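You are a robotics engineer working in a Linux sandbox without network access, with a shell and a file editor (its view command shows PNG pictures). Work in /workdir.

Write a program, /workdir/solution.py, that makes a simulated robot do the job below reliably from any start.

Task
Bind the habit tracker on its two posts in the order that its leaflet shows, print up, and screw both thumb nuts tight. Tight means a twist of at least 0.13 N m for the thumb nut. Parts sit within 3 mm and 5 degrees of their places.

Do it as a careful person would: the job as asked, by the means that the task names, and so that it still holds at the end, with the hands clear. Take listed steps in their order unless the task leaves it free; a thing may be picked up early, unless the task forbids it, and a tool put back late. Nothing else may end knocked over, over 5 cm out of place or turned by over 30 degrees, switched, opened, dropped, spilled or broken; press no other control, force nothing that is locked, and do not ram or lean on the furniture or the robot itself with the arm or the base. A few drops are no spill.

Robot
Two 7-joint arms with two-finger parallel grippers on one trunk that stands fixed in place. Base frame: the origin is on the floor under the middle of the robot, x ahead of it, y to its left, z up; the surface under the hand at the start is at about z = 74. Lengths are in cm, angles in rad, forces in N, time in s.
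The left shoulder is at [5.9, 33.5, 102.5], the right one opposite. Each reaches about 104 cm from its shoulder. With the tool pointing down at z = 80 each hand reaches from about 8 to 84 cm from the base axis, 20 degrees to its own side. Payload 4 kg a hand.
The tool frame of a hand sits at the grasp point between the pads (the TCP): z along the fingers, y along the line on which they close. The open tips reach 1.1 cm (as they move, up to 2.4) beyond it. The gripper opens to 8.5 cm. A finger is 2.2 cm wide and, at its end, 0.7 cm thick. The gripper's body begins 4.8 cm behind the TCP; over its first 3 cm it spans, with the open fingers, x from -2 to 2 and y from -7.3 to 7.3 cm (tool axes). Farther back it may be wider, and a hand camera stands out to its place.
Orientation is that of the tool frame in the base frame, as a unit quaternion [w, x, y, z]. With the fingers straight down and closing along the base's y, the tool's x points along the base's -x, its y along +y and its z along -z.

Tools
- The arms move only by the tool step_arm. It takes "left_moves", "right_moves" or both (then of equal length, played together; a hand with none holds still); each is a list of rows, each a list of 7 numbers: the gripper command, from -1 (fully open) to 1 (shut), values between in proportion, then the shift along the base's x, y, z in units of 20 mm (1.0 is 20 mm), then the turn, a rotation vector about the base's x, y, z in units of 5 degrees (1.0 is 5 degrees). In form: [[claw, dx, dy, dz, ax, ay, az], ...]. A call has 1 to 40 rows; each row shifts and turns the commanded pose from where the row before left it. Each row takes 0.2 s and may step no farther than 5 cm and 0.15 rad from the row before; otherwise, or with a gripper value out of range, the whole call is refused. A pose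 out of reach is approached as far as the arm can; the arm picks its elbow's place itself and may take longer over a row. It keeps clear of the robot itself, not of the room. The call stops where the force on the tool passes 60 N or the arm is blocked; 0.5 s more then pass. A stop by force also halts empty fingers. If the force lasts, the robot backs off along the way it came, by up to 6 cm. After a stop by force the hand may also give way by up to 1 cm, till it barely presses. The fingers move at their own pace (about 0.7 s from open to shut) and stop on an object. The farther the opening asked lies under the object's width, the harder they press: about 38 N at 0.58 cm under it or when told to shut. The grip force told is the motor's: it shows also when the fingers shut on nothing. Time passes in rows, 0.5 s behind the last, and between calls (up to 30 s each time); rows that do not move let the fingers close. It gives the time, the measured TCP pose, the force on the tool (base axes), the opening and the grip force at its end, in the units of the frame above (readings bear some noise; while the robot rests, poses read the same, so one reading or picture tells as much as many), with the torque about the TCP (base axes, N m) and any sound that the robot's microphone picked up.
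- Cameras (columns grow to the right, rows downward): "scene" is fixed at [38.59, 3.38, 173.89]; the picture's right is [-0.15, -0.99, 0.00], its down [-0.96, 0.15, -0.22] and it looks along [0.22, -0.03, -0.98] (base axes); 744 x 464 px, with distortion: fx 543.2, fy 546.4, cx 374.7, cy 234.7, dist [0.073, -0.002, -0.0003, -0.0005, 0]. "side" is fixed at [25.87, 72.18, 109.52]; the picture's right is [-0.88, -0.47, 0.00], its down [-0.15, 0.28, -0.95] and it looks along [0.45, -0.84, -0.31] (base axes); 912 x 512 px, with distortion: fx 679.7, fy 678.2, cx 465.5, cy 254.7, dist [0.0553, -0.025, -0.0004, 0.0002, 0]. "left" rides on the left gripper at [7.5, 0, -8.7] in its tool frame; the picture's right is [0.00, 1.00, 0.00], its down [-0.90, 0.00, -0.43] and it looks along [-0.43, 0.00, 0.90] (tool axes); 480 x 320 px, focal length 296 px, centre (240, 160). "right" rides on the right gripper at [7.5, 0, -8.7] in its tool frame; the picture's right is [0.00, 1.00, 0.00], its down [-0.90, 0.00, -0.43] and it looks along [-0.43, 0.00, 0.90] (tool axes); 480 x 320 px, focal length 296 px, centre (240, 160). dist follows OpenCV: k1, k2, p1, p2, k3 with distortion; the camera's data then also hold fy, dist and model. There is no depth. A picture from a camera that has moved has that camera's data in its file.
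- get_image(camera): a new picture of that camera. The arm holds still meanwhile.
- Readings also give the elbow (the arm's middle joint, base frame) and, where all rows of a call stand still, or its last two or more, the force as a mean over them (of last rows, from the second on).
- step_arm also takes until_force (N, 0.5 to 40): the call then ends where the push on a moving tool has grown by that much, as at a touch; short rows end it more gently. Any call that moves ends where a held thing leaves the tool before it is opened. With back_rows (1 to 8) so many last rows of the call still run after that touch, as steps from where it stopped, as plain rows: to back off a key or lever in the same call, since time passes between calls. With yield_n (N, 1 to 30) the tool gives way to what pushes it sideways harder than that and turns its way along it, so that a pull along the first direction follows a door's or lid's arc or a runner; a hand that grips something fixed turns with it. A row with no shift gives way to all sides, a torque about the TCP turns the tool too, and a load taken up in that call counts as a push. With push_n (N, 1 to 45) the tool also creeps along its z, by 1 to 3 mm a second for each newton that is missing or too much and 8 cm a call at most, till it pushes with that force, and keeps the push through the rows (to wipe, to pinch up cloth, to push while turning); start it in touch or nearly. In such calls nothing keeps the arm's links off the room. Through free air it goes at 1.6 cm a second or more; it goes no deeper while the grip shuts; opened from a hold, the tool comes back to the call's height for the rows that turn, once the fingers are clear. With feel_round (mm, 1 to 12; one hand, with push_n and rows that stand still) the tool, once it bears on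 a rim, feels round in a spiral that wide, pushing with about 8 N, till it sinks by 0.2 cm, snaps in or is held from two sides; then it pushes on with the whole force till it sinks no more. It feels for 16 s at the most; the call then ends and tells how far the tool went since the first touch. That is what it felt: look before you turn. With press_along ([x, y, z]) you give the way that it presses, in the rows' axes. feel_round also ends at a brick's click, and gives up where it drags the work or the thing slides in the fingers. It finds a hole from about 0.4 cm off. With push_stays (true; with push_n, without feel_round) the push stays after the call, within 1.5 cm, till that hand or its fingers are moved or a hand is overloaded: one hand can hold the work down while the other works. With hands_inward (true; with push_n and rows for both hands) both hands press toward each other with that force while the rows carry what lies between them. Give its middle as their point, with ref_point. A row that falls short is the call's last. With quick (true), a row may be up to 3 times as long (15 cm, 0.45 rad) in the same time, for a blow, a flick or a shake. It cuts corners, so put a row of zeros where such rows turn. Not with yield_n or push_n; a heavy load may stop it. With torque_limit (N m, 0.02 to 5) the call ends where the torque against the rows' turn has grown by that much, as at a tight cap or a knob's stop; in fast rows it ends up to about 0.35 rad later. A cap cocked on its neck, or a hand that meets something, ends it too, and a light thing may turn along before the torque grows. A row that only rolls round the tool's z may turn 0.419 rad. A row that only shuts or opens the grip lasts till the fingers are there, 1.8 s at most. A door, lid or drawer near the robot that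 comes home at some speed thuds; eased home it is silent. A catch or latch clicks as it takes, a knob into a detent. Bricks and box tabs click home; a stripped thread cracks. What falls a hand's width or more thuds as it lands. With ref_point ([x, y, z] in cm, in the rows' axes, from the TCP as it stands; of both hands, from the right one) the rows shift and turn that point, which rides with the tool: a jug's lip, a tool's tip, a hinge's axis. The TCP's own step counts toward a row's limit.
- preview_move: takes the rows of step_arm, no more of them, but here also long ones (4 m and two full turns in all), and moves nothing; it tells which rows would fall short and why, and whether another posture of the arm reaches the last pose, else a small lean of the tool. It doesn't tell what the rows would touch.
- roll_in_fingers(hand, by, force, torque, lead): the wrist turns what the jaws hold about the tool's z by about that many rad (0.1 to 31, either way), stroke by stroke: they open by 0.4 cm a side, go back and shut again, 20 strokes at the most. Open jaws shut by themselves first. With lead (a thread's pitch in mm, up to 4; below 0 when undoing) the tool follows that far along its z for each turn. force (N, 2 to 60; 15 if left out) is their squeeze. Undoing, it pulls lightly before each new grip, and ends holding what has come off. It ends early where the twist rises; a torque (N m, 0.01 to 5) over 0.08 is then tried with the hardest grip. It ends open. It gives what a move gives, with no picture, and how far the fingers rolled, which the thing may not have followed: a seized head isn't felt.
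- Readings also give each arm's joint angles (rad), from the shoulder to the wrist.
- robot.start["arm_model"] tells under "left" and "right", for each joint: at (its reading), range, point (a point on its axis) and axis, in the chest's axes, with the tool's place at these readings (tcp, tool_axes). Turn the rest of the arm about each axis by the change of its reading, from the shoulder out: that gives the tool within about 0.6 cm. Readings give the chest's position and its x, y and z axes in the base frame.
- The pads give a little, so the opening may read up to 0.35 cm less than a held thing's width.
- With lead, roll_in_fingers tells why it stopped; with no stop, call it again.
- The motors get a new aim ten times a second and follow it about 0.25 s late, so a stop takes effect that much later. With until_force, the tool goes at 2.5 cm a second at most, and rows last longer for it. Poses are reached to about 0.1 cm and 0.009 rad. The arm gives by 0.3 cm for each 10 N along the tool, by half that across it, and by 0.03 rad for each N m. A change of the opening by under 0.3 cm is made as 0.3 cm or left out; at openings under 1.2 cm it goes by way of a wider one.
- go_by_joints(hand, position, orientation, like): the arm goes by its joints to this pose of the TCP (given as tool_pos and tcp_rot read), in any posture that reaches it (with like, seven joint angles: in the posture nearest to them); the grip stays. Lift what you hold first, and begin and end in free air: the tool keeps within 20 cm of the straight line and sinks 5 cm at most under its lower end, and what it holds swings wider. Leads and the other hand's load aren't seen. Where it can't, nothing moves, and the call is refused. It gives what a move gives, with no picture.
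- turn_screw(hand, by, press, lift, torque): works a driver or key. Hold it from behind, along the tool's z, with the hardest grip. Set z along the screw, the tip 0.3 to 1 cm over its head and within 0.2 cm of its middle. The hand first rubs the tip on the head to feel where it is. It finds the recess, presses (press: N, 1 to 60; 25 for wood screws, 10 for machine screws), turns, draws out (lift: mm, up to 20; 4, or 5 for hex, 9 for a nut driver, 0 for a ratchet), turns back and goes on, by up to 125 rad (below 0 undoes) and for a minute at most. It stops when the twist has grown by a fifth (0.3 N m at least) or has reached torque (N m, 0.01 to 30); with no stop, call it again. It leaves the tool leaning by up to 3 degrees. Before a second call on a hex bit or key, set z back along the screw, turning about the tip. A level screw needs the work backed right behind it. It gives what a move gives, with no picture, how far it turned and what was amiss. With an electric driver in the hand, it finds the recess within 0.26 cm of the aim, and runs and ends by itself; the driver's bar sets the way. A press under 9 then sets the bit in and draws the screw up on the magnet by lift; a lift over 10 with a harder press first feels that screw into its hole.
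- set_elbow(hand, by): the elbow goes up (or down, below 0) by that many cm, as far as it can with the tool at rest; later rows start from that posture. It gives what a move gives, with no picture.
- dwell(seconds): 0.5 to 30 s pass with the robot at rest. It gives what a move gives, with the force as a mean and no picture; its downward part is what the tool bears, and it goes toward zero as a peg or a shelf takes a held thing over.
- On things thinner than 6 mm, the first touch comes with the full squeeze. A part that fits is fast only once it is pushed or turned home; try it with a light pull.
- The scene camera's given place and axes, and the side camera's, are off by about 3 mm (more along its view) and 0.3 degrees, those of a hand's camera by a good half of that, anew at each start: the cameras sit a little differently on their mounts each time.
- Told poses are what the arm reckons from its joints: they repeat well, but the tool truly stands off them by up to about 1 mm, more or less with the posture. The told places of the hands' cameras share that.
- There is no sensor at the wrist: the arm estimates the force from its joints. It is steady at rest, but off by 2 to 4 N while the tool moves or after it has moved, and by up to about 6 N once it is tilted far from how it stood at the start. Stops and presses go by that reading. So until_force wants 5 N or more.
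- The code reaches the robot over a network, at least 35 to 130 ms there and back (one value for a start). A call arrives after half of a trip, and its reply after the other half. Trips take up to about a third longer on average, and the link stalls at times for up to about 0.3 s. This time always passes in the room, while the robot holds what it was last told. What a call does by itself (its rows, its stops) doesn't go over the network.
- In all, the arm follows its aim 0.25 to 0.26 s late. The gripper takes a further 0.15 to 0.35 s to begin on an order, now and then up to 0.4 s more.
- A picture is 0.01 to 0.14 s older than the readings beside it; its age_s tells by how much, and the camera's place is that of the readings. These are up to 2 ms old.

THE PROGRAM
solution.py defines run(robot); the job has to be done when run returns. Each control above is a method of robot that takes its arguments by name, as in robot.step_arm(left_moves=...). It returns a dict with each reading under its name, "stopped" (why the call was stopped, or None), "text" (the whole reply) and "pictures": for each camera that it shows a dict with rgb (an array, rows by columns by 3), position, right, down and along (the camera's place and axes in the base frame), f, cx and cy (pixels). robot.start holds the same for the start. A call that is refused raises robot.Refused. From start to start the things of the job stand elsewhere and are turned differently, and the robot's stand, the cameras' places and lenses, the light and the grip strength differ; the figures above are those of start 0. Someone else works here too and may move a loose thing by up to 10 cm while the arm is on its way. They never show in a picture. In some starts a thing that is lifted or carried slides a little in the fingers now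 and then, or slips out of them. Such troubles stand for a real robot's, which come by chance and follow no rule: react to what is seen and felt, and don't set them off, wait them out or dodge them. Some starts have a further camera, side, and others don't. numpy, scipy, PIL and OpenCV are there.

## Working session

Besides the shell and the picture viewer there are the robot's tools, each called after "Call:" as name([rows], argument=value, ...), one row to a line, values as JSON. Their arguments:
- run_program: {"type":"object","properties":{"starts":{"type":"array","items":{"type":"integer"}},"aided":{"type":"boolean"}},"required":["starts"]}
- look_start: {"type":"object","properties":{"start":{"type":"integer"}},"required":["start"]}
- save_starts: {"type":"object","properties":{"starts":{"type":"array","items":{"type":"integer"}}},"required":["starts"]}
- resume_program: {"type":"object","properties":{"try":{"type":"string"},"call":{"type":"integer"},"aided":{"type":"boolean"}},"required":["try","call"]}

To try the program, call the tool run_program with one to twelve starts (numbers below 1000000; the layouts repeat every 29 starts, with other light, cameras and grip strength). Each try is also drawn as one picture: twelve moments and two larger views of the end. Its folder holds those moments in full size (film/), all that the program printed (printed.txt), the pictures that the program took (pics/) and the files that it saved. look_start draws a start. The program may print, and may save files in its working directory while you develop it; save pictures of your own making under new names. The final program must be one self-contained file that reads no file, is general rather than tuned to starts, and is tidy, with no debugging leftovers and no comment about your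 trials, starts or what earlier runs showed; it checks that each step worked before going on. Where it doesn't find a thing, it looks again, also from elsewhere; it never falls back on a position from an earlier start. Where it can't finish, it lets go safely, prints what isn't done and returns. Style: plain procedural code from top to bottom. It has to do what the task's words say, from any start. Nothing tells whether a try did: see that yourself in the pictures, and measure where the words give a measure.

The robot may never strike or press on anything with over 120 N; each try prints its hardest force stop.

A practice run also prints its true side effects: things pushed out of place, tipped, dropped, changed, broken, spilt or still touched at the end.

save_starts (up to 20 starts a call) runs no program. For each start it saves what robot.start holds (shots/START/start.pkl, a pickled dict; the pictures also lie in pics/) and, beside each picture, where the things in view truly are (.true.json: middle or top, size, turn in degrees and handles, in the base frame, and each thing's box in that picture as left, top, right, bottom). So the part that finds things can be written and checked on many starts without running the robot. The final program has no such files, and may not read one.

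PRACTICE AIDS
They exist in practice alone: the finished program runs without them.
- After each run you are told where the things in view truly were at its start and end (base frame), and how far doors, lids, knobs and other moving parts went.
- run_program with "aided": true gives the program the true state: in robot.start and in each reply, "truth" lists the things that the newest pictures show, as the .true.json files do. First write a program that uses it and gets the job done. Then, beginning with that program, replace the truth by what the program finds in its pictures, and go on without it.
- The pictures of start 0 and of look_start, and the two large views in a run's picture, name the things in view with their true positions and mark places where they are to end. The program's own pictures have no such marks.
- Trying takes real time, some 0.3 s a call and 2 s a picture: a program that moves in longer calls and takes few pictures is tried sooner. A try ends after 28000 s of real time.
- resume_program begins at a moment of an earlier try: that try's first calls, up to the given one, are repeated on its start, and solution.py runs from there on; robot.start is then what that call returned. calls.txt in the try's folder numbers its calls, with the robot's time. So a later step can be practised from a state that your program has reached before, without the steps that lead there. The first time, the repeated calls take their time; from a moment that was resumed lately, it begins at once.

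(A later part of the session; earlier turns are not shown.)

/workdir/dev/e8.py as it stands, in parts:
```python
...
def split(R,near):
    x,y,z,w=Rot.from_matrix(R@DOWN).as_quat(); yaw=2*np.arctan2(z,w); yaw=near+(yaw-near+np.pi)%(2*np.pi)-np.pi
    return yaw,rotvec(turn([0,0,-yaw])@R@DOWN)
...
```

```bash
cd /workdir/dev; cat p3.py
```

```text
# ---------------------------------------------------------------- getting to know the workplace

def spot_sheets(rig, view):
    """Roughly where the sheets lie, as far as this overview shows them."""
    found = {}
    for name in sorted(SHEETS, key=lambda name: (name == SPINE, name == BACK)):
        pose, score = spot_sheet(view, name, np.array([65.0, 0.0, rig.board + 0.8]), 48)
        if score > 0.55:
            found[name] = pose
            hide(view, place(pose, outline(-SHEETS[name].width / 2, SHEETS[name].width / 2)[:, :3]))
    return found


def find_back(rig):
    for view in overviews(rig):
        guess = spot_sheets(rig, view).get(BACK)
        if guess is not None and inspect_back(rig, guess):
            return
    raise RuntimeError("the back cover with its posts was not found")


def survey(rig):
    """Note where the loose sheets lie before any of them is on the stack."""
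    for name, pose in spot_sheets(rig, next(overviews(rig))).items():
        rig.seen.setdefault(name, facing_like(pose, rig.seen[BACK]))


def calibrate(rig, hand, view):
    """Learn a hand camera's colour cast from the board and its true place from its own fingertips."""
    view.hidden[:] = 0
    error, share = camera_error(view, view.tool, rig.now[hand + "_finger_gap"])
    if share > 0.75:
        rig.gain[hand], rig.camera_error[hand] = view.gain, error


def inspect_back(rig, guess):
    """Measure the back cover with each hand, held as it will be over the posts. Gives whether that worked."""
    guess = facing_like(guess, np.eye(4))
    for hand in SIDE:
        towards = 90 + SIDE[hand] * heading(guess)
        for distance in (22, 25, 28):
            if hand not in rig.camera_error and hover(rig, guess[:3, 3], distance, [hand], towards):
                calibrate(rig, hand, look(rig, hand))
        if hand not in rig.camera_error:
            return False
        poses = []
        for height in (10.0, 6.5, 5.8):
            holds_over = [levelled(facing_like(guess, np.eye(4))) @ shift(z=height) @ grip_pose(FRONT, hand, lean)
                          for lean in (0, 15, 25)]
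            over = min(holds_over, key=lambda pose: strain(rig, hand, pose) + tilt(pose @ turn(y=180)) / 4)
            take_turn(rig, hand)
            if not travel(rig, hand, over):
                return False
            view = look(rig, hand)
            guess, share = measure_sheet(view, BACK, levelled(guess), (0.8, 0.8, 0.8, 0, 0, 3))
            if share < 0.6:
                return False
            poses.append(guess)
        guess = max((guess, guess @ turn(z=180)),
                    key=lambda pose: sum(measure_post(view, tip)[1] for tip in post_tips(pose)))
        rig.back[hand] = (facing_like(poses[-2], guess) + guess) / 2
    rig.seen[BACK] = guess
    rig.board = np.mean([back[2, 3] for back in rig.back.values()]) - SHEETS[BACK].thickness
    return True


def recheck_posts(rig):
    """Look with each hand whether the posts still stand where they did, as the board may have been pushed."""
    for hand in SIDE:
        for distance, leans in ((14, (0, 15, 30)), (16, (15, 30))):
            back = rig.back[hand]
            if hover(rig, post_tips(back).mean(0), distance, [hand], 180 + SIDE[hand] * heading(back), leans=leans):
                fresh, clearness = measure_posts(look(rig, hand), back)
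                if clearness > 0.7:
                    if abs(post_tips(fresh) - post_tips(back)).max() > 0.18:
                        rig.seen[BACK] = rig.back[hand] = fresh
                    break


def learn_order(rig):
    """Find the leaflet behind the board, from above anything that stands there, and read its steps."""
    stack, table = rig.seen[BACK][:3, 3], rig.board - BOARD_HEIGHT
    for hand, facing, back_off, pitch in (("left", 0, 10, 42), ("left", 0, 16, 46), ("right", 0, 10, 42),
                                          ("left", 30, 10, 42), ("right", -30, 10, 42),
                                          ("left", 60, 10, 42), ("right", -60, 10, 42)):
        frame = shift(stack[0], stack[1] + 4 * SIDE[hand], table) @ turn(z=facing)
        take_turn(rig, hand)
        if not (travel(rig, hand, frame @ shift(-back_off - 8, 0, 34) @ pointing(0, -15))
                and move(rig, hand, frame @ shift(-back_off, 0, 40) @ pointing(0, -pitch))):
            continue
        view = look(rig, hand)
        leaflet, score = spot_leaflet(view, place(frame, [22, 0, 0])[0], facing)
        order = read_leaflet(view, leaflet) if score > 0.7 else None
        move(rig, hand, frame @ shift(-back_off - 8, 0, 26) @ pointing(45 * SIDE[hand]))
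        if order:
            rig.leaflet = leaflet
            return order
    raise RuntimeError("the leaflet could not be read")


# ---------------------------------------------------------------- stacking the sheets

def grip_pose(name, hand, lean, along=0.4):
    """The tool's pose in a sheet's frame when the pads hold its long edges; `along` goes toward the camera."""
    depth = SHEETS[name].thickness + GRIP_DEPTH - PAD_WIDTH / 2 * np.sin(np.radians(abs(lean)))
    return (shift(0, -SIDE[hand] * along, -depth) @ pointing(90 * SIDE[hand], lean)
            @ shift(z=-tip_reach(SHEETS[name].width)))


def seat(rig, hand, name, height):
    """The pose of a sheet on the posts with its underside this high over the back cover."""
    sheet = SHEETS[name]
    return rig.back[hand] @ shift(SHEETS[BACK].holes - sheet.holes, 0, height + sheet.thickness)


def is_stacked(rig, hand, name, pose):
    wanted = seat(rig, hand, name, rig.stacked)
    off = place(pose, hole_places(name)) - place(wanted, hole_places(name))
    return np.linalg.norm(off[:, :2], axis=1).max() < 0.4 and abs(off[:, 2]).max() < 0.5


def pinch_room(rig, name, pose, hold):
    """The room that the open fingers have at a sheet: from the stack, and from what its lowest point rests on."""
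    sheet = SHEETS[name]
    gap, tool = sheet.width + 0.8, pose @ hold @ shift(z=-GRIP_DEPTH)
    ground = place(pose, outline(-sheet.width / 2, sheet.width / 2)[:, :3])[:, 2].min() - sheet.thickness
    return min(room(rig, tool, gap), 2 * (place(tool, fingertips(gap))[:, 2].min() - ground) + 2 * sheet.thickness)


def plan_sheet(rig, name, pose, view=None, tried=()):
    """The best hand and grip for taking a sheet from this pose to the posts.

    After a first try the fingers lean, as only their corners get low enough for a sheet that is off its rails,
    and they keep away from the places along the sheet at which they got no hold.
    """
    gap = SHEETS[name].width + 0.8
    depth = SHEETS[name].thickness + GRIP_DEPTH
    beside = place(pose, lattice([-gap / 2 - 0.5, gap / 2 + 0.5], np.linspace(-7, 7, 30), -depth))
    options = []
    for hand in SIDE:
        for lean in (0, 15, 25, -15):
            for along in (0.4, 1.3, -0.6, 2.4, -1.4, 3.6, -2.6, -3.8) if view else (0.4,):
                hold = grip_pose(name, hand, lean, along)
                tool = pose @ hold
                cost = strain(rig, hand, tool, shift(z=6) @ tool, seat(rig, hand, name, POST_HEIGHT + 1.5) @ hold) / 2
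                if np.isfinite(cost):
                    cost += abs(lean) / 4 + abs(along - 0.4) - 0.3 * SIDE[hand] * (pose - rig.seen[BACK])[1, 3]
                    cost += 12 * (len(tried) > 0 and lean == 0)
                    for earlier in tried:
                        apart = (place(hold, [0, 0, tip_reach(gap)]) - place(earlier, [0, 0, tip_reach(gap)]))[0, 1]
                        cost += 3 * ramp(abs(apart), 2.8, 1.0) + np.allclose(hold, earlier)
                    if view:
                        cost += 30 * clutter(view, beside, tool, gap)
                        cost += 15 * max(0.4 - pinch_room(rig, name, pose, hold), 0)
                    options.append((cost, hand, hold))
    return min(options, key=lambda option: option[0])[1:] if options else (None, None)


def inspect_sheet(rig, name, guess):
    """Look for a sheet near a guess, from above and then, against glare, aslant.

    Gives the hand that looked, its view and the sheet's pose, or three Nones.
    """
    for distance, quarter, leans in ((25, 0, (0, 15, 30, 45)), (30, 90, (0, 15, 30, 45)), (22, 0, (30, 45))):
        hand, _ = plan_sheet(rig, name, levelled(guess))
        hands = [hand] if hand else list(SIDE)
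        hand = hover(rig, guess[:3, 3], distance, hands, 90 + SIDE[hands[0]] * heading(guess) + quarter, leans=leans)
        if hand is None:
            continue
        view = look(rig, hand)
        guess, share = locate_sheet(view, name, guess, [guess[2, 3], *rig.board + np.array([1.0, 3.0, 5.0])])
        if share > 0.62:
            return hand, view, facing_like(guess, rig.seen[BACK]) if name == SPINE else guess
    return None, None, None


def find_sheet(rig, name):
    """A close view of a sheet: where it was last seen, or else wherever an overview shows it."""
    if name in rig.seen:
        hand, view, pose = inspect_sheet(rig, name, rig.seen[name])
        if pose is not None:
            return hand, view, pose
    for overview in overviews(rig):
        guess, score = spot_sheet(overview, name, np.r_[rig.seen[BACK][:2, 3], rig.board + 1.0], 48)
        if score > 0.45:
            hand, view, pose = inspect_sheet(rig, name, facing_like(guess, rig.seen[BACK]))
            if pose is not None:
                return hand, view, pose
    raise RuntimeError(f"the {name} was not found")


def settled(pose):
    return levelled(pose) if tilt(pose) < 3 else pose


def pick_sheet(rig, name, pose, hand, hold):
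    """Take a sheet by its long edges, after a last look from just above it. Gives whether it is held."""
    width = SHEETS[name].width
    take_turn(rig, hand)
    if not travel(rig, hand, shift(z=4) @ settled(pose) @ hold):
        return False
    fresh, share = measure_sheet(look(rig, hand), name, pose, LYING)
    if share < 0.55 or np.linalg.norm((fresh - pose)[:3, 3]) > 1.5:
        return False
    rig.seen[name] = fresh
    tool = settled(fresh) @ hold
    grip(rig, hand, width + 0.9)
    if not feel_to(rig, hand, tool @ shift(z=-1.5), 0.5):
        return False
    if not feel_to(rig, hand, tool):
        short = between(rig.goal[hand], tool)[2, 3]
        if short > GRIP_DEPTH + SHEETS[name].thickness:
            return False
        move(rig, hand, rig.goal[hand] @ shift(z=-0.1))
    grip(rig, hand, width - 0.8)
    rig.load = (hand, width)
    return holds(rig, hand, width)


def measure_hold(rig, hand, name, hold):
    """The tool's pose in the held sheet's frame as the hand camera shows it, or None if the sheet is gone."""
    if not holds(rig, hand, SHEETS[name].width):
        return None
    view = look(rig, hand)
    pose, share = measure_sheet(view, name, view.tool @ np.linalg.inv(hold), HELD)
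    return between(pose, view.tool) if share > 0.55 else hold


def thread_sheet(rig, hand, name, hold):
    """Carry a held sheet over the posts and lower it onto them. Gives whether it is on both."""
    over = seat(rig, hand, name, POST_HEIGHT + 1.6)
    if not rise(rig, hand, max((over @ hold - rig.goal[hand])[2, 3], 2.0)):
        return False
    for x, y, twist in ((0, 0, 0), (0, 0, 0), (0, 0, 0), (0.13, 0, 0), (-0.13, 0, 0), (0, 0.13, 0), (0, -0.13, 0),
                        (0, 0, 1.3), (0, 0, -1.3)):
        hold = measure_hold(rig, hand, name, hold)
        if hold is None or not move(rig, hand, over @ hold):
            return False
        earlier, hold = hold, measure_hold(rig, hand, name, hold)
        if hold is None:
            return False
        if np.linalg.norm((hold - earlier)[:3, 3]) > 0.5:
            continue
        aim = shift(x, y) @ turn(z=twist) @ hold
        if not feel_to(rig, hand, seat(rig, hand, name, POST_HEIGHT + 0.4) @ aim, 0.5):
            rise(rig, hand, 1.0)
            continue
        if feel_to(rig, hand, seat(rig, hand, name, POST_HEIGHT - 0.7) @ aim, 0.1):
            tips = place(aim, lattice([-1.1, 1.1], 0, tip_reach(SHEETS[name].width)))
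            below = max(-tips[:, 2].min() - SHEETS[name].thickness, 0.0)
            feel_to(rig, hand, seat(rig, hand, name, min(rig.stacked + below + 0.25, POST_HEIGHT - 0.7)) @ aim, 0.35)
            return True
        if not holds(rig, hand, SHEETS[name].width):
            return False
        rise(rig, hand, 1.5)
    return False


def let_go(rig):
    """Open the hand that has a load, after lowering it till it touches, and lift the hand clear."""
    if rig.load is not None:
        hand, width = rig.load
        if holds(rig, hand, width):
            feel_to(rig, hand, shift(z=rig.board - BOARD_HEIGHT - rig.goal[hand][2, 3]) @ rig.goal[hand], 0.3)
            rise(rig, hand, 0.2)
        release(rig)


def release(rig):
    hand, width = rig.load
    grip(rig, hand, width + 1.0)
    rig.load = None
    rise(rig, hand, max(rig.board + POST_HEIGHT + 4.2 - rig.goal[hand][2, 3], 1.5))
    grip(rig, hand, FULL_GAP)


def shove_length(rig, name, pose, ahead, longest):
    """The cost of pushing a sheet in this direction till a pinch has room, and how far that is."""
    width = SHEETS[name].width
    face = place(pose, lattice(np.linspace(-width / 2, width / 2, 13), np.linspace(-7, 7, 29)))
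    pinch = shift(*pose[:2, 3], rig.board + 1.0) @ turn(z=heading(pose @ turn(z=90)) - 90) @ grip_pose(name, "left", 0, 0)
    touching, jam, options = min(clearance(rig, face), 0), 0.0, []
    for length in np.arange(3, longest + 1, 1.5):
        way = shift(*length * ahead)
        jam = max(jam, touching - clearance(rig, place(way, face)))
        options.append((length / 2 + 20 * jam + 6 * max(1.5 - room(rig, way @ pinch, width + 0.8), 0), length))
    return min(options)


def shoves(rig, name, pose):
    """Ways to push an edge of a sheet with the side of the shut fingers: the cost, the tool's pose, its shift.

    The fingers overhang a long edge, so that a leaning sheet slides rather than tips over.
    """
    sheet = SHEETS[name]
    lowest = min(rig.board, pose[2, 3] - sheet.thickness)
    for quarter in range(4):
        endwise = quarter % 2 == 1
        across, deep = (sheet.width, LENGTH) if endwise else (LENGTH, sheet.width)
        edge = pose @ turn(z=90 * quarter) @ shift(-deep / 2, 0, -sheet.thickness - 0.3)
        facing = turn(z=heading(pose @ turn(z=90)) + 90 * (quarter - 1))
        cost, length = shove_length(rig, name, pose, facing[:3, 0], 10.5 if endwise else 4.5)
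        start = 2.0 if endwise else 0.8
        for slant, roll, towards in lattice([0, 15, 30] if endwise else [15, 30], [0, 12, -12, 22, -22], [0, 180]):
            tool = turn(x=roll) @ turn(y=slant) @ pointing(towards) @ shift(z=-tip_reach(0))
            toe = place(turn(x=roll) @ turn(y=slant), [PAD_WIDTH / 2, -0.3 * np.sign(roll), 0])[0]
            for share in np.linspace(-0.42, 0.42, 7):
                x, y, z = place(edge, [0, share * across, 0])[0]
                yield (cost + slant / 10 + abs(roll) / 8 + 10 * abs(share),
                       shift(x, y, max(z, lowest)) @ facing @ shift(-start) @ shift(*-toe) @ tool,
                       shift(*(length + start) * facing[:3, 0]))


def plan_shove(rig, name, pose, view, tried):
    """The best hand, its pose behind a sheet and its shift for pushing that clear of the stack, or three Nones."""
    options = []
    for cost, tool, way in shoves(rig, name, pose):
        path = [shift(*share * way[:3, 3]) @ tool for share in np.linspace(0, 1, 5)]
        effort, hand = min((strain(rig, hand, *path[::4]) / 2 + awkward_roll(hand, tool), hand) for hand in SIDE)
        space = min(room(rig, shift(z=0.2) @ step, 0) for step in path) if np.isfinite(effort) else -np.inf
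        if space > 0:
            around = np.concatenate([circle(place(tool, [0, 0, tip_reach(0)])[0], r, 30)[:, :3] for r in (1, 2, 3)])
            cost += effort + 15 * max(0.5 - space, 0) + 10 * clutter(view, around, tool, 0)
            cost += 4 * sum(np.linalg.norm((tool - earlier)[:3, 3]) < 3 for earlier in tried)
            options.append((cost, hand, tool, way))
    cost, *plan = min(options, key=lambda option: option[0], default=(np.inf,))
    return plan if cost < 45 else (None, None, None)


def shove_sheet(rig, name, pose, view, tried):
    """Push a sheet aside, stepping over low things in the fingers' way. Gives whether there was a way to."""
    hand, tool, way = plan_shove(rig, name, pose, view, tried)
    if hand is None:
        return False
    tried.append(tool)
    take_turn(rig, hand)
    if not travel(rig, hand, shift(z=7) @ tool):
        return True
    grip(rig, hand, 0.0)
    if feel_to(rig, hand, shift(z=1.2) @ tool, 0.4):
        feel_to(rig, hand, shift(z=-0.5) @ tool, 0.1)
        start = reported_pose(rig, hand)
        for lift in (0.08, 0.35, 0.65):
            rise(rig, hand, start[2, 3] + lift - rig.goal[hand][2, 3])
            if move(rig, hand, shift(z=lift) @ way @ start, 0.25, until_force=6):
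                break
        rig.seen[name] = shift(*0.7 * (rig.goal[hand] - start)[:2, 3]) @ pose
        move(rig, hand, shift(*-0.1 * way[:3, 3]) @ rig.goal[hand])
    rise(rig, hand, tool[2, 3] + 7 - rig.goal[hand][2, 3])
    grip(rig, hand, FULL_GAP)
    recheck_posts(rig)
    return True


def deliver_sheet(rig, name, pose, hand, hold):
    """Put a held sheet onto the posts, or else back where it lay. Gives whether it is seen to lie on the stack."""
    if thread_sheet(rig, hand, name, hold):
        release(rig)
        rig.seen[name], share = measure_sheet(look(rig, hand), name, seat(rig, hand, name, rig.stacked), HELD)
        return share > 0.6 and is_stacked(rig, hand, name, rig.seen[name])
    if holds(rig, hand, SHEETS[name].width):
        travel(rig, hand, shift(z=5) @ levelled(pose) @ hold)
    under = levelled(rig.goal[hand] @ np.linalg.inv(hold))
    rig.seen[name] = shift(z=rig.board + 1.0 - under[2, 3]) @ under
    let_go(rig)
    return False


def stack_sheet(rig, name):
    """Get a sheet onto the posts. One that has fallen where the fingers get no hold is pushed aside first."""
    holds_tried, shoves_tried, history = [], [], []
    while len(history) < 18:
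        hand, view, pose = find_sheet(rig, name)
        rig.seen[name] = pose
        if is_stacked(rig, hand, name, pose):
            return
        hand, hold = plan_sheet(rig, name, settled(pose), view, holds_tried)
        cramped = hand is None or abs(pose[2, 0]) > 0.4 or pinch_room(rig, name, settled(pose), hold) < -0.2
        stuck = history[-3:] == ["miss"] * 3 or cramped and (hand is None or history[-2:] != ["shove"] * 2)
        if stuck and shove_sheet(rig, name, settled(pose), view, shoves_tried):
            history.append("shove")
            continue
        if hand is None:
            raise RuntimeError(f"the {name} lies out of reach")
        holds_tried.append(hold)
        if not pick_sheet(rig, name, pose, hand, hold):
            history.append("miss")
            let_go(rig)
        elif deliver_sheet(rig, name, pose, hand, hold):
            return
        else:
            history.append("carry")
            recheck_posts(rig)
    raise RuntimeError(f"the {name} would not go onto the posts")
```

```bash
cd /workdir/dev; cat p3b.py p4.py; cat hooks.py; cat mkcases.py; cat lg.sh; cut -c1-200 y4.py
```

```text
# ---------------------------------------------------------------- the thumb nuts

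def nut_grip(towards, lean):
    """The tool's pose in an upright nut's frame when the pads hold it, clear of what it stands on."""
    slope = np.sin(np.radians(lean))
    above = 0.3 + (PAD_WIDTH / 2 - slope) * slope
    return shift(z=above - NUT_HEIGHT / 2) @ pointing(towards, lean) @ shift(slope, 0, -tip_reach(2 * NUT_RADIUS))


def look_past_posts(rig, hand):
    """A view in which the posts' tips are left out, so that neither passes for a loose nut's bore."""
    view = look(rig, hand)
    for tip in post_tips(rig.back[hand]):
        hide(view, tip + np.concatenate([circle([0, 0, z], 0.5, 8)[:, :3] for z in (0.2, -TIP_OVER_SPINE)]))
    return view


def inspect_nut(rig, guess):
    """Measure a nut near a guess from two sides. Gives the last view and the nut's pose, or two Nones."""
    hand = hover(rig, guess, 19, aside=3.5)
    if hand is None:
        return None, None
    first = look_past_posts(rig, hand)
    rough = measure_nut(first, guess, 3.0)
    if rough is None or not move(rig, hand, rig.goal[hand] @ shift(y=7.0)):
        return None, None
    second = look_past_posts(rig, hand)
    pose = measure_nut(second, rough[:3, 3], 1.6)
    if pose is None:
        return None, None
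    pose[:3, 3], miss = meeting_point([first, second], [rough[:3, 3], pose[:3, 3]])
    return (second, pose) if miss < 0.25 and pose[2, 3] > rig.board - BOARD_HEIGHT else (None, None)


def nut_guesses(rig, last):
    """Places where a loose nut may lie: where it was last, then whatever the overviews show."""
    if last is not None:
        yield last[:3, 3]
    back = rig.seen[BACK]
    top = place(back, [0, 0, rig.stacked + NUT_HEIGHT / 2])[0]
    for view in overviews(rig):
        on_stack = spot_nuts(view, top, 8)[:2]
        hide(view, place(back, lattice([-3.0, 3.0], [-8.5, 7.6], [0, POST_HEIGHT + 0.2])))
        yield from spot_nuts(view, np.r_[back[:2, 3], rig.board + 0.3], 50)[:5]
        yield from on_stack


def find_nut(rig):
    """A close view of a loose nut, and its pose. As its faces look alike, it is taken to face as it did last."""
    last, empty = rig.seen.pop(NUT, None), []
    for guess in nut_guesses(rig, last):
        if sum(np.linalg.norm(guess - earlier) < 2 for earlier in empty) >= 2:
            continue
        view, pose = inspect_nut(rig, guess)
        if pose is None or np.linalg.norm((post_tips(rig.seen[BACK]) - pose[:3, 3])[:, :2], axis=1).min() < 0.8:
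            empty.append(guess)
            continue
        if last is not None and np.linalg.norm((pose - last)[:3, 3]) < 5 and pose[:3, 2] @ last[:3, 2] < 0:
            pose = pose @ turn(x=180)
        rig.seen[NUT] = pose
        return view, pose
    raise RuntimeError("no loose thumb nut was found")


def post_sight(hold):
    """Where a nut has to be, from a post's tip, for the camera to look past it and nearly straight down on the tip."""
    camera = place(hold, CAMERA_PLACE)[0, :2]
    ahead = hold[:2, 0] / np.linalg.norm(hold[:2, 0])
    return shift(*-max(camera @ ahead - 2.5, 2.5) * ahead, NUT_HEIGHT + 1.2)


def plan_delivery(rig, hand, post, lean):
    """The cost of bringing a nut to a post with this lean of the hand, and the best heading for it."""
    tip = shift(*post_tips(rig.back[hand])[post])
    options = []
    for towards in SIDE[hand] * np.arange(60, 300, 15):
        hold = nut_grip(towards, lean)
        poses = tip @ hold, shift(y=SIDE_STEP[post]) @ tip @ hold, tip @ post_sight(hold) @ hold
        options.append((strain(rig, hand, *poses) / 2 + abs(abs(towards) - 180) / 40, towards))
    return min(options)


def awkward_roll(hand, tool):
    return abs(SIDE[hand] * roll_and_lean(tool, 163 * SIDE[hand])[0] - 150) / 100


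def pick_cost(rig, hand, tool, view, pose, tried):
    """How awkward it is to take a nut with the tool in this pose."""
    cost = strain(rig, hand, tool, shift(z=6) @ tool) / 2
    if np.isfinite(cost):
        around = np.concatenate([circle(pose[:3, 3] - [0, 0, NUT_HEIGHT / 2], r, 30)[:, :3] for r in (2, 3, 4)])
        cost += 25 * clutter(view, around, tool, NUT_GAP)
        cost += 25 * max(0.6 - room(rig, tool, NUT_GAP), 0) - 0.1 * SIDE[hand] * (pose - rig.seen[BACK])[1, 3]
        cost += awkward_roll(hand, tool)
        cost += 2 * sum(abs(tool - earlier)[:3, :3].max() < 0.3 for earlier in tried)
    return cost


def plan_nut(rig, post, view, pose, tried):
    """The best hand, its pose at an upright nut, and its hold of that nut at the post."""
    options = []
    for hand in SIDE:
        for lean in (0, 15, 25, 35):
            cost, towards = plan_delivery(rig, hand, post, lean)
            for tool in (shift(*pose[:3, 3]) @ nut_grip(angle, lean) for angle in range(0, 360, 15)):
                total = cost + lean / 8 + pick_cost(rig, hand, tool, view, pose, tried)
                options.append((total, hand, tool, nut_grip(towards, lean)))
    cost, *plan = min(options, key=lambda option: option[0])
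    if not np.isfinite(cost):
        raise RuntimeError("a thumb nut lies out of reach")
    return plan


def pick_nut(rig, hand, pose, tool):
    """Take a nut, after a last look from above it, and lift it. Gives whether it is held."""
    take_turn(rig, hand)
    if not travel(rig, hand, shift(z=6.2) @ tool):
        return False
    grip(rig, hand, NUT_GAP)
    rig.load = (hand, 2 * NUT_RADIUS)
    view = look(rig, hand)
    fresh = measure_nut(view, pose[:3, 3], 0.8)
    if fresh is None:
        return False
    sight = fresh[:3, 3] - view.position
    off = view.position + sight * (pose[2, 3] - view.position[2]) / sight[2] - pose[:3, 3]
    tool = shift(*off) @ tool
    if not feel_to(rig, hand, shift(z=1.5) @ tool, 0.5):
        return False
    if not feel_to(rig, hand, tool):
        if (rig.goal[hand] - tool)[2, 3] > 0.3:
            return False
        rise(rig, hand, 0.2)
    grip(rig, hand, 0.0)
    return holds(rig, hand, 2 * NUT_RADIUS) and rise(rig, hand, 2.0) and holds(rig, hand, 2 * NUT_RADIUS)


def set_down(rig, hand, tool):
    """Carry the hand's load to over this pose and let it go there."""
    if holds(rig, hand, rig.load[1]):
        travel(rig, hand, shift(z=1.5) @ tool)
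    let_go(rig)


def free_spot(rig, hand):
    """A bare place on the board, in the lane between the stack and this hand's row of sheets."""
    for spot in place(rig.seen[BACK], lattice([-8, -14, -2], 13 * SIDE[hand], -SHEETS[BACK].thickness)):
        if hover(rig, spot, 22, [hand]) and len(spot_nuts(look(rig, hand), spot, 3.6)) == 0:
            return spot
    raise RuntimeError("there is no free place for tipping a thumb nut")


def tipping_grips(pose):
    """Ways to tip a nut from its head or its side: the cost, the tool's pose at the nut, its lean for letting go."""
    if tilt(pose) > 135:
        yield from ((0, shift(*pose[:3, 3]) @ nut_grip(towards, 45), -35) for towards in range(0, 360, 15))
        return
    axis = np.degrees(np.arctan2(pose[1, 2], pose[0, 2]))
    for lean, tipped in ((-30, 35), (30, -35), (-15, 47), (0, 60)):
        for towards in (axis, axis + 180):
            for roll in (0, -15, 15, -28, 28):
                tool = shift(*pose[:3, 3]) @ turn(z=towards) @ turn(x=roll) @ pointing(0, lean)
                lowest = place(tool, lattice([-1.1, 1.1], [-1.6, 1.6]))[:, 2].min() - pose[2, 3]
                depth = (NUT_RADIUS - 0.2 + lowest) / -tool[2, 2]
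                onto_head = tilt(pointing(0, tipped) @ between(tool, pose)) > 90
                cost = abs(tipped) / 5 + abs(roll) / 4 + 30 * max(-depth, 0) + 10 * onto_head
                yield cost, tool @ shift(z=max(depth, 0.0) - tip_reach(2 * NUT_RADIUS)), tipped


def tip_nut(rig, view, pose, tried):
    """Take a nut, tip it and set it down, so that it falls from its head onto its side, or from there onto its foot."""
    cost, hand, tool, tipped = min(((cost + pick_cost(rig, hand, tool, view, pose, tried), hand, tool, tipped)
                                    for cost, tool, tipped in tipping_grips(pose) for hand in SIDE),
                                   key=lambda option: option[0])
    if not np.isfinite(cost):
        raise RuntimeError("a fallen thumb nut lies out of reach")
    tried.append(tool)
    spot = shift(*free_spot(rig, hand)) @ shift(z=NUT_RADIUS)
    rests = [spot @ pointing(towards, tipped) @ shift(z=-tip_reach(2 * NUT_RADIUS)) for towards in range(0, 360, 15)]
    rest = min(rests, key=lambda rest: strain(rig, hand, rest, shift(z=8) @ rest) + awkward_roll(hand, rest)
               + 25 * max(1.0 - room(rig, rest, NUT_GAP), 0) + abs(rest[1, 2]) * 5)
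    if pick_nut(rig, hand, pose, tool):
        if travel(rig, hand, shift(z=7) @ rest):
            rig.seen[NUT] = rest @ between(tool, pose) if tilt(pose) > 135 else spot
            tool = rest
        set_down(rig, hand, tool)
    let_go(rig)


def measure_nut_hold(rig, hand, hold, spot):
    """Press the held nut flat on a spot of the spine bar, which squares it in the pads and tells its height.

    Gives the tool's pose in the nut's frame, or None.
    """
    standing = shift(*spot) @ shift(z=NUT_HEIGHT / 2)
    tool = standing @ hold
    if not (move(rig, hand, shift(z=2.2) @ tool) and feel_to(rig, hand, shift(z=0.7) @ tool, 0.5)):
        return None
    if feel_to(rig, hand, shift(z=-1.0) @ tool, 0.08) or not holds(rig, hand, 2 * NUT_RADIUS):
        return None
    view = look(rig, hand)
    x, y, _ = (view.tool @ np.linalg.inv(hold))[:3, 3]
    pose, clearness = measure_upright_nut(view, np.array([x, y, standing[2, 3]]), 0.7)
    return between(pose, view.tool) if clearness > 0.35 else None


def lower_nut(rig, hand, on_tip):
    """Lower the held nut from just over a post till it bears. Gives how far it went below the post's tip."""
    move(rig, hand, shift(z=0.7) @ on_tip, 1.0)
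    look(rig, hand)
    feel_to(rig, hand, shift(z=0.25) @ on_tip)
    for _ in range(2):
        move(rig, hand, shift(z=-THREAD_START - 0.8) @ on_tip, 0.06, until_force=5.5)
        sunk = (on_tip - reported_pose(rig, hand))[2, 3]
        if sunk > THREAD_START - 0.15:
            break
    return sunk


def seat_nut(rig, hand, post, hold):
    """Carry the held nut to a post and set it on the thread.

    Gives the post's tip if the nut sits there, else None, and whether it slid past the thread, being upside down.
    """
    tip = post_tips(rig.back[hand])[post]
    for aim in ((0, 0), (0, 0), (0.15, 0), (-0.15, 0), (0, 0.15), (0, -0.15), (0.3, 0), (-0.3, 0)):
        if not (travel(rig, hand, shift(*tip) @ post_sight(hold) @ hold) and holds(rig, hand, 2 * NUT_RADIUS)):
            break
        tip, _ = measure_post(look(rig, hand), tip)
        hold = measure_nut_hold(rig, hand, hold, tip + [0, SIDE_STEP[post], -TIP_OVER_SPINE])
        if hold is None or not rise(rig, hand, TIP_OVER_SPINE + 0.7):
            break
        sunk = lower_nut(rig, hand, shift(*tip) @ shift(*hold[:2, :2] @ aim, NUT_HEIGHT / 2) @ hold)
        if not holds(rig, hand, 2 * NUT_RADIUS):
            break
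        if -0.2 < sunk - THREAD_START < 0.35:
            return tip, False
        rise(rig, hand, max(sunk, 0) + 0.8, 0.3)
        if sunk > THREAD_START + 0.5:
            return None, True
    return None, False


def nut_on_post(rig, hand, guess, radius):
    """The middle of a nut on a post, seen from opposite sides as the hand turns over it, or None."""
    views, places = [], []
    for towards in 180 * SIDE[hand] + np.array([-90, 90]):
        if not travel(rig, hand, shift(*guess) @ shift(z=2.3) @ nut_grip(towards, 0)):
            return None
        views.append(look(rig, hand))
        pose, clearness = measure_upright_nut(views[-1], guess, radius)
        places.append(pose[:3, 3])
        if clearness < 0.15:
            return None
    middle, miss = meeting_point(views, places)
    return middle if miss < 0.15 and abs(middle[2] - guess[2]) < 1.0 else None


def tighten(rig, post, tip):
    """Screw down the nut that sits on the post with this tip till it is tight. Gives False if none is there."""
    hand = min(SIDE, key=lambda hand: np.linalg.norm(tip - rig.shoulder[hand]))
    take_turn(rig, hand)
    hold = nut_grip(180 * SIDE[hand] + 90, 0)
    start = post_tips(rig.back[hand])[post][2] - THREAD_START + NUT_HEIGHT / 2
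    end = start + THREAD_START - TIP_OVER_SPINE
    middle, twisted = np.r_[tip[:2], start], False
    for torque in (TORQUE, TORQUE, TORQUE, LEAST_TORQUE, LEAST_TORQUE, None):
        seen = nut_on_post(rig, hand, middle, 0.4 if twisted else 0.9)
        middle = middle if seen is None else seen
        if twisted and middle[2] < end + 0.35:
            return True
        if torque is None:
            break
        tool = shift(*middle[:2], np.clip(middle[2], end + 0.1, start + 0.1)) @ hold
        grip(rig, hand, NUT_GAP)
        near = travel(rig, hand, shift(z=2.3) @ tool) and feel_to(rig, hand, shift(z=1.2) @ tool)
        if near and feel_to(rig, hand, tool):
            grip(rig, hand, 2 * NUT_RADIUS - 0.4)
            if not holds(rig, hand, 2 * NUT_RADIUS):
                rig.load = (hand, 2 * NUT_RADIUS)
                release(rig)
                return False
            twisted = roll_down(rig, hand, torque, end + hold[2, 3] - 0.2)
            middle[2] = max(rig.goal[hand][2, 3] - hold[2, 3], end)
        rise(rig, hand, 2.3)
    raise RuntimeError("a thumb nut would not come tight")


def roll_down(rig, hand, torque, lowest):
    """Roll the held nut down its thread, the tool no lower than given. Gives whether it took the torque."""
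    for _ in range(3):
        rig.now = rig.robot.roll_in_fingers(hand=hand, by=31, force=20, torque=torque, lead=THREAD_PITCH_MM)
        rig.goal[hand] = reported_pose(rig, hand)
        if rig.now["stopped"] or rig.goal[hand][2, 3] < lowest:
            break
    rig.claw[hand] = claw_for(NUT_GAP)
    return "torque asked for" in (rig.now["stopped"] or "")


def fasten_nut(rig, post):
    tried = []
    for _ in range(16):
        view, pose = find_nut(rig)
        if tilt(pose) > 45:
            tip_nut(rig, view, pose, tried)
            continue
        hand, tool, hold = plan_nut(rig, post, view, pose, tried)
        tried.append(tool)
        if not pick_nut(rig, hand, pose, tool):
            let_go(rig)
            continue
        tip, upside_down = seat_nut(rig, hand, post, hold)
        if tip is None and holds(rig, hand, 2 * NUT_RADIUS):
            rig.seen[NUT] = pose @ turn(x=180 * upside_down)
            set_down(rig, hand, tool)
            recheck_posts(rig)
            continue
        release(rig)
        tip = post_tips(rig.back[hand])[post] if tip is None else tip
        rig.seen[NUT] = shift(*tip) @ shift(0, SIDE_STEP[post], NUT_HEIGHT / 2 - TIP_OVER_SPINE)
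        if tighten(rig, post, tip):
            del rig.seen[NUT]
            return
    raise RuntimeError("a thumb nut would not go onto its post")


# ---------------------------------------------------------------- the job

def run(robot):
    start = robot.start
    chest, axes = np.array(start["chest position"]), np.array(start["chest axes"])
    rig = SimpleNamespace(
        robot=robot, now=start, goal={}, claw={hand: -1.0 for hand in SIDE}, load=None,
        shoulder={hand: chest + start["arm_model"][hand]["point"][1] @ axes for hand in SIDE},
        reading_error={hand: np.zeros(3) for hand in SIDE}, camera_error={}, gain={},
        board=TABLE_GUESS + BOARD_HEIGHT, leaflet=None, back={}, seen={}, stacked=0.0)
    to_do = ["stack the sheets", "tighten the first thumb nut", "tighten the second thumb nut"]
    try:
        for hand in SIDE:
            rig.goal[hand] = reported_pose(rig, hand)
            unwind_shoulder(rig, hand)
            tuck_elbow(rig, hand)
        find_back(rig)
        order = learn_order(rig)
        survey(rig)
        to_do[:1] = [f"stack the {name}" for name in order]
        for name in order:
            stack_sheet(rig, name)
            rig.stacked += SHEETS[name].thickness
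            to_do.pop(0)
        for post in (0, 1):
            fasten_nut(rig, post)
            to_do.pop(0)
        print("The habit tracker is bound and both thumb nuts are tight.")
    except (RuntimeError, robot.Refused) as trouble:
        print(f"Stopped: {trouble}. Not done: {', '.join(to_do)}.")
    try:
        let_go(rig)
        for hand in SIDE:
            park(rig, hand)
    except (RuntimeError, robot.Refused) as trouble:
        print(f"The hands could not be drawn back: {trouble}.")


# ======== practice-only logging
import sys as _sys, pickle as _pickle, traceback as _tb
_S = SimpleNamespace(n=0, rig=None, truth=None, calls=0)
def _p(T): return '(%.2f %.2f %.2f h%.1f t%.1f)' % (*T[:3, 3], heading(T), min(tilt(T), 180 - tilt(T)))
def _f(x):
    if isinstance(x, np.ndarray) and x.shape == (4, 4): return _p(x)
    if isinstance(x, np.ndarray): return str(np.round(x, 2).tolist())[:90]
    if isinstance(x, (float, np.floating)): return '%.2f' % x
    if isinstance(x, (tuple, list)): return '[' + ' '.join(_f(y) for y in x[:10]) + ']'
    if isinstance(x, SimpleNamespace): return '_'
    return str(x)
def _log(*a): print('%6.1f c%d' % (_S.rig.now['time_s'] if _S.rig else 0, _S.calls), *a, file=_S.file)
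def _wrap(name, before=False):
    if name not in globals(): return
    fn = globals()[name]
    def g(*a, **k):
        if a and isinstance(a[0], SimpleNamespace) and hasattr(a[0], 'robot'): _S.rig = a[0]
        if before: _log('>>', name, *[_f(x) for x in a[1:]])
        r = fn(*a, **k)
        if name == 'move':
            h = a[1]; now = a[0].now
            if not r: _log('!! move', h, 'to', _p(a[2]), 'at', _p(a[0].goal[h]), (now['stopped'] or '').replace('stopped in ', '').replace('the force on the tool changed by as much as was asked','TOUCH').split('; the commanded')[0], now[h + '_force'], 'gap', now[h + '_finger_gap'], 'elbow', now[h + '_elbow'])
            if now['right_elbow'][1] < -30.5 and h == 'right': _log('elbow', now['right_elbow'])
            return r
        if name == 'stations' and len(r) == 1: return r
        _log('  ', name, *([] if before else [_f(x) for x in a[1:3]]), '->', _f(r))
        return r
    globals()[name] = g
for _n in ('stack_sheet', 'fasten_nut', 'pick_sheet', 'thread_sheet', 'inspect_sheet', 'inspect_back', 'learn_order', 'inspect_nut', 'pick_nut', 'seat_nut', 'tighten', 'tip_nut', 'shove_sheet', 'recheck_posts'): _wrap(_n, True)
for _n in ("move", 'measure_sheet', 'camera_error', 'spot_leaflet', 'spot_sheet', 'plan_sheet', 'plan_shove', 'is_stacked', 'measure_post', 'measure_posts', 'plan_nut', 'nut_on_post', 'measure_nut_hold', 'grip', 'stations', 'free_spot', 'meeting_point', 'lower_nut', 'measure_upright_nut', 'measure_lying_nut'): _wrap(_n)
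_look = look
def look(rig, camera):
    v = _look(rig, camera); _S.n += 1
    _pickle.dump(dict(rgb=v.rgb.astype(np.uint8), truth=_S.truth, view={k: x for k, x in vars(v).items() if k not in ('rgb', 'maps', 'hidden')}, hidden=np.packbits(v.hidden), cam=camera,
                      now={k: x for k, x in rig.now.items() if k not in ('pictures', 'truth')}, state={k: x for k, x in vars(rig).items() if k not in ('robot', 'now')}), open('v%03d_%s.pkl' % (_S.n, camera), 'wb'))
    _log('   look', _S.n, camera, _p(v.tool) if camera in SIDE else '', [(x['centre'], x['tilt']) for x in _S.truth or [] if 'nut' in x['name']] if rig.stacked > 3.7 else '')
    return v
class _R:
    def __init__(s, r): s._r = r
    def __getattr__(s, n):
        x = getattr(s._r, n)
        if n in ('start', 'Refused') or not callable(x): return x
        def g(*a, **k):
            _S.calls += 1
            r = x(*a, **k)
            if n == 'go_by_joints': _log('   tuck', k['hand'], r[k['hand'] + '_joint angles'], r[k['hand'] + '_elbow'], r['stopped'])
            if n == 'get_image': _S.truth = r.get('truth')
            if n == 'roll_in_fingers' or 'feel_round' in k or 'torque_limit' in k: _log('  ', n, {a: b for a, b in k.items() if 'moves' not in a}, r['stopped'], r.get('fingers rolled'), r.get('strokes'), r[k.get('hand', 'right') + '_tool_pos'], r[k.get('hand', 'right') + '_force'])
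            elif any(w in r.get('text', '') for w in ('thud', 'crack', 'click')): _log('!! sound', [l for l in r['text'].split('\n') if any(w in l for w in ('thud', 'crack', 'click'))])
            return r
        return g
_run = run
def run(robot):
    _S.file = open('log.txt', 'w', buffering=1)
    try: globals().get('_test', _run)(_R(robot))
    except Exception: _tb.print_exc(file=_S.file); print('EXCEPTION', _tb.format_exc()[-600:])
    _log('end')
# mkcases.py RUN/N/NAME ... -> test file that continues stack_sheet from whichever of these states is resumed
import sys,glob,pickle,base64
cases=[]
for a in sys.argv[1:]:
    run,n,name=a.split('/')
    r=pickle.load(open(glob.glob(f'/workdir/runs/{run}/v{int(n):03d}_*.pkl')[0],'rb'))
    cases.append((r['now']['time_s'],name,r['state']))
print('import base64\n_CASES=_pickle.loads(base64.b64decode(%r))'%base64.b64encode(pickle.dumps(cases)))
print('''
_look3 = look
def look(rig, camera):
    v = _look3(rig, camera)
    if rig.load is None: _log('      truth', [(x['name'][:12], x['centre'], x['yaw'], x['tilt']) for x in _S.truth or [] if _S.name in x['name'] or 'back' in x['name']])
    return v
def _test(robot):
    t, name, st = min(_CASES, key=lambda c: abs(c[0] - robot.start['time_s']))
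    rig = SimpleNamespace(**st); rig.robot = robot; rig.now = robot.start; _S.rig = rig; _S.name = name.replace('front cover', 'front')
    for hand in SIDE: rig.goal[hand] = reported_pose(rig, hand)
    try: stack_sheet(rig, name); print('stacked', name)
    except RuntimeError as e: print('FAILED', e)
''')
#!/bin/sh
grep -E "truth|!!|plan_shove|measure_posts|pick_sheet ->|thread_sheet ->|inspect_sheet -> .None|Error|File" /workdir/runs/$1*/log.txt | sed 's/(right hand)//;s/(left hand)//;s/elbow.*//;s/tracker back/back/' | cut -c1-200 | uniq -f2 | head -${2:-40}
import base64
_CASES=_pickle.loads(base64.b64decode(b'gASVrWEAAAAAAABdlChHQHYDMzMzMzOMCXNwaW5lIGJhcpR9lCiMBGdvYWyUfZQojARsZWZ0lIwWbnVtcHkuX2NvcmUubXVsdGlhcnJheZSMDF9yZWNvbnN0cnVjdJSTlIwFbnVtcHmUjAduZGFycmF5lJOUSwCF

_look3 = look
def look(rig, camera):
    v = _look3(rig, camera)
    if rig.load is None: _log('      truth', [(x['name'][:12], x['centre'], x['yaw'], x['tilt']) for x in _S.truth or [] if _S.name in x['name'] or 'back' in x['name']])
    return v
def _test(robot):
    t, name, st = min(_CASES, key=lambda c: abs(c[0] - robot.start['time_s']))
    rig = SimpleNamespace(**st); rig.robot = robot; rig.now = robot.start; _S.rig = rig; _S.name = name.replace('front cover', 'front')
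    for hand in SIDE: rig.goal[hand] = reported_pose(rig, hand)
    try: stack_sheet(rig, name); print('stacked', name)
    except RuntimeError as e: print('FAILED', e)
```

```bash
cd /workdir/dev; python - <<'E'
import pickle as _pickle, base64
src=open('y4.py').read().split('\n')
exec('\n'.join(src[:2]))
for t,n,s in _CASES: print(t,n,s['stacked'])
E
./build.sh y4.py; awk 'length>120{print FILENAME": "FNR": "length}' p1.py p2.py p3.py p3b.py p4.py; ls /workdir/runs | tail -30; nproc
```

```text
352.2 spine bar 3.5
111.0 blue tab card 0.6
374.7 yellow page block 1.5999999999999999
147.8 blue tab card 0.6
599.4 front cover 3.2
233.8 orange tab card 1.4
606.3 spine bar 3.5
1658 core.py
p3.py: 283: 122
019_start25
020_start25
021_start1015
021_start1030
021_start1032
021_start1033
021_start1034
021_start1035
021_start1036
021_start1037
021_start1038
021_start1039
021_start1041
021_start1042
022_start1042
023_start2001
023_start2002
023_start2003
023_start2004
023_start2005
023_start2006
026_start2001
027_start2004
028_start2001
029_start2001
030_start1042
031_start2001
032_start2002
033_start2001
034_start1042
2
```

Call:
resume_program(try="021_start1042", call=246, aided=true)

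```text
start 1042: the program ran to its end; ended at 441 s after 44 calls; force stops 0; side effects: none; picture: runs/035_start1042/film.png
truly, at the start (base frame, cm): blue page block middle [67.8, 18.6, 75.9], turned -90.0 degrees; blue tab card middle [59.0, -23.8, 75.7], turned -90.0 degrees; orange page block middle [50.2, 18.6, 75.9], turned -90.0 degrees; orange tab card middle [76.6, -23.8, 75.7], turned -90.0 degrees; yellow page block middle [76.6, 18.6, 75.9], turned -90.0 degrees; yellow tab card middle [50.2, -23.8, 75.7], turned -90.0 degrees; green page block middle [59.0, 18.6, 75.9], turned -90.0 degrees; green tab card middle [67.8, -23.8, 75.7], turned -90.0 degrees; starry front cover middle [50.9, -2.4, 75.7], turned -90.0 degrees; spine bar middle [58.4, -2.4, 75.7], turned -90.0 degrees; thumb nut middle [61.2, 7.7, 75.4], turned 152.0 degrees; thumb nut middle [78.8, -9.5, 75.4], turned -55.0 degrees; binding project board middle [63.4, -2.4, 74.8], turned -90.0 degrees; tracker back cover middle [67.9, -2.4, 77.3], turned -90.0 degrees
truly, at the end (base frame, cm): blue page block middle [67.8, -2.5, 75.4], turned -90.0 degrees; blue tab card middle [68.0, -2.8, 75.8], turned -90.0 degrees; orange page block middle [67.8, -2.5, 76.2], turned -90.0 degrees; orange tab card middle [67.9, -2.8, 76.6], turned -90.0 degrees; yellow page block middle [67.8, -2.5, 76.9], turned -90.0 degrees; yellow tab card middle [67.8, -2.7, 77.3], turned -90.0 degrees; green page block middle [67.9, -2.4, 77.7], turned -90.0 degrees; green tab card middle [67.8, -2.7, 78.1], turned -91.0 degrees; starry front cover middle [67.9, -2.3, 78.4], turned -90.0 degrees; spine bar middle [69.9, -2.5, 78.7], turned -91.0 degrees; thumb nut middle [61.2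, 7.7, 75.4], turned 152.0 degrees; thumb nut middle [78.8, -9.5, 75.4], turned -55.0 degrees; tracker back cover middle [67.9, -2.4, 77.3], turned -90.0 degrees; binding project board middle [63.4, -2.4, 74.8], turned -90.0 degrees; binding leaflet middle [96.4, -9.6, 87.3], turned -84.0 degrees
stacked spine bar
```

```bash
cd /workdir/dev; ./lg.sh 035 40
```

```text
 353.1 c2       truth [('spine bar', [63.3, -2.5, 75.1], -90.0, 11), ('back', [67.9, -2.4, 77.3], -90.0, 0)]
 353.1 c2    plan_shove spine bar (63.34 -2.39 75.12 h0.3 t10.9) -> [left (62.65 -12.90 77.17 h-89.8 t22.0) (-0.05 12.50 0.00 h0.0 t0.0)]
 375.1 c9 !! move left to (62.65 -12.90 76.67 h-89.8 t22.0) at (62.69 -13.00 77.24 h-89.8 t22.1) row 18 : TOUCH [1.4, 2.6, 0.6] gap 0.0 
 394.8 c17       truth [('spine bar', [63.1, 7.8, 74.9], -90.0, 0), ('back', [67.9, -2.4, 77.3], -90.0, 0)]
 394.8 c17    measure_posts (67.77 -2.51 75.22 h-0.1 t0.0) -> [(67.81 -2.48 75.22 h-0.2 t0.0) 0.81]
 402.5 c20       truth [('spine bar', [63.1, 7.8, 74.9], -90.0, 0), ('back', [67.9, -2.4, 77.3], -90.0, 0)]
 402.5 c20    measure_posts (67.96 -2.25 75.04 h-0.1 t0.0) -> [(67.98 -2.33 75.04 h-0.2 t0.0) 0.82]
 410.2 c23       truth [('spine bar', [63.1, 7.8, 74.9], -90.0, 0), ('back', [67.9, -2.4, 77.3], -90.0, 0)]
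 426.8 c31 !! move left to (62.98 10.98 76.83 h-89.6 t15.0) at (62.98 11.15 77.45 h-89.4 t14.9) row 10 : TOUCH [0.1, 1.3, 0.1] gap 2.43 
 428.7 c33    pick_sheet -> True
 437.1 c40    thread_sheet -> True
 440.8 c44       truth [('spine bar', [69.9, -2.5, 78.7], -91.0, 0), ('back', [67.9, -2.4, 77.3], -90.0, 0)]
```

Call:
resume_program(try="023_start2001", call=250, aided=true)

```text
start 2001: the program ran to its end; ended at 477 s after 47 calls; force stops 0; side effects: none; picture: runs/036_start2001/film.png
truly, at the start (base frame, cm): blue page block middle [67.8, 18.6, 75.9], turned -90.0 degrees; blue tab card middle [59.0, -23.8, 75.7], turned -90.0 degrees; orange page block middle [50.2, 18.6, 75.9], turned -90.0 degrees; orange tab card middle [76.6, -23.8, 75.7], turned -90.0 degrees; yellow page block middle [76.6, 18.6, 75.9], turned -90.0 degrees; yellow tab card middle [50.2, -23.8, 75.7], turned -90.0 degrees; green page block middle [59.0, 18.6, 75.9], turned -90.0 degrees; green tab card middle [67.8, -23.8, 75.7], turned -90.0 degrees; starry front cover middle [50.9, -2.4, 75.7], turned -90.0 degrees; spine bar middle [58.4, -2.4, 75.7], turned -90.0 degrees; thumb nut middle [74.9, -1.2, 75.4], turned 89.0 degrees; thumb nut middle [73.7, -5.9, 75.4], turned -80.0 degrees; binding project board middle [63.4, -2.4, 74.8], turned -90.0 degrees; tracker back cover middle [67.9, -2.4, 77.3], turned -90.0 degrees
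truly, at the end (base frame, cm): blue page block middle [67.8, -2.3, 75.4], turned -90.0 degrees; blue tab card middle [67.9, -2.8, 75.8], turned -89.0 degrees; orange page block middle [67.9, -2.4, 76.2], turned -89.0 degrees; orange tab card middle [67.9, -2.9, 76.6], turned -88.0 degrees; yellow page block middle [67.9, -2.4, 77.0], turned -90.0 degrees; yellow tab card middle [50.2, -23.8, 75.7], turned -90.0 degrees; green page block middle [59.0, 18.7, 75.9], turned -91.0 degrees; green tab card middle [67.8, -23.8, 75.7], turned -90.0 degrees; starry front cover middle [50.9, -2.4, 75.7], turned -90.0 degrees; spine bar middle [58.3, -2.4, 75.7], turned -90.0 degrees; thumb nut middle [74.4, 1.5, 75.4], turned 88.0 degrees; thumb nut middle [73.7, -5.9, 75.4], turned -80.0 degrees; tracker back cover middle [67.9, -2.4, 77.3], turned -90.0 degrees; binding project board middle [63.4, -2.4, 74.8], turned -90.0 degrees; binding leaflet middle [94.7, 6.4, 87.3], turned -95.0 degrees
stacked yellow page block
```

Call:
resume_program(try="023_start2002", call=400, aided=true)

```text
start 2002: the program ran to its end; ended at 683 s after 42 calls; force stops 0; side effects: none; picture: runs/037_start2002/film.png
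truly, at the start (base frame, cm): blue page block middle [67.8, 18.6, 75.9], turned -90.0 degrees; blue tab card middle [59.0, -23.8, 75.7], turned -90.0 degrees; orange page block middle [50.2, 18.6, 75.9], turned -90.0 degrees; orange tab card middle [76.6, -23.8, 75.7], turned -90.0 degrees; yellow page block middle [76.6, 18.6, 75.9], turned -90.0 degrees; yellow tab card middle [50.2, -23.8, 75.7], turned -90.0 degrees; green page block middle [59.0, 18.6, 75.9], turned -90.0 degrees; green tab card middle [67.8, -23.8, 75.7], turned -90.0 degrees; starry front cover middle [50.9, -2.4, 75.7], turned -90.0 degrees; spine bar middle [58.4, -2.4, 75.7], turned -90.0 degrees; thumb nut middle [62.2, 0.0, 75.4], turned 72.0 degrees; thumb nut middle [73.0, -12.3, 75.4], turned 23.0 degrees; binding project board middle [63.4, -2.4, 74.8], turned -90.0 degrees; tracker back cover middle [67.9, -2.4, 77.3], turned -90.0 degrees
truly, at the end (base frame, cm): blue page block middle [68.0, -2.2, 75.4], turned -89.0 degrees; blue tab card middle [67.9, -2.7, 75.8], turned -90.0 degrees; orange page block middle [68.0, -2.3, 76.2], turned -90.0 degrees; orange tab card middle [67.8, -2.7, 76.6], turned -90.0 degrees; yellow page block middle [67.9, -2.2, 76.9], turned -91.0 degrees; yellow tab card middle [68.0, -2.8, 77.3], turned -90.0 degrees; green page block middle [67.9, -2.4, 77.7], turned -90.0 degrees; green tab card middle [68.0, -2.6, 78.1], turned -90.0 degrees; starry front cover middle [67.9, -2.4, 78.4], turned -90.0 degrees; spine bar middle [58.3, -2.4, 75.7], turned -88.0 degrees; thumb nut middle [62.2, 0.0, 75.4], turned 72.0 degrees; thumb nut middle [73.0, -12.3, 75.4], turned 23.0 degrees; tracker back cover middle [67.9, -2.3, 77.3], turned -90.0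 degrees; binding project board middle [63.4, -2.4, 74.8], turned -90.0 degrees; binding leaflet middle [95.2, -9.5, 87.3], turned -96.0 degrees
stacked front cover
```

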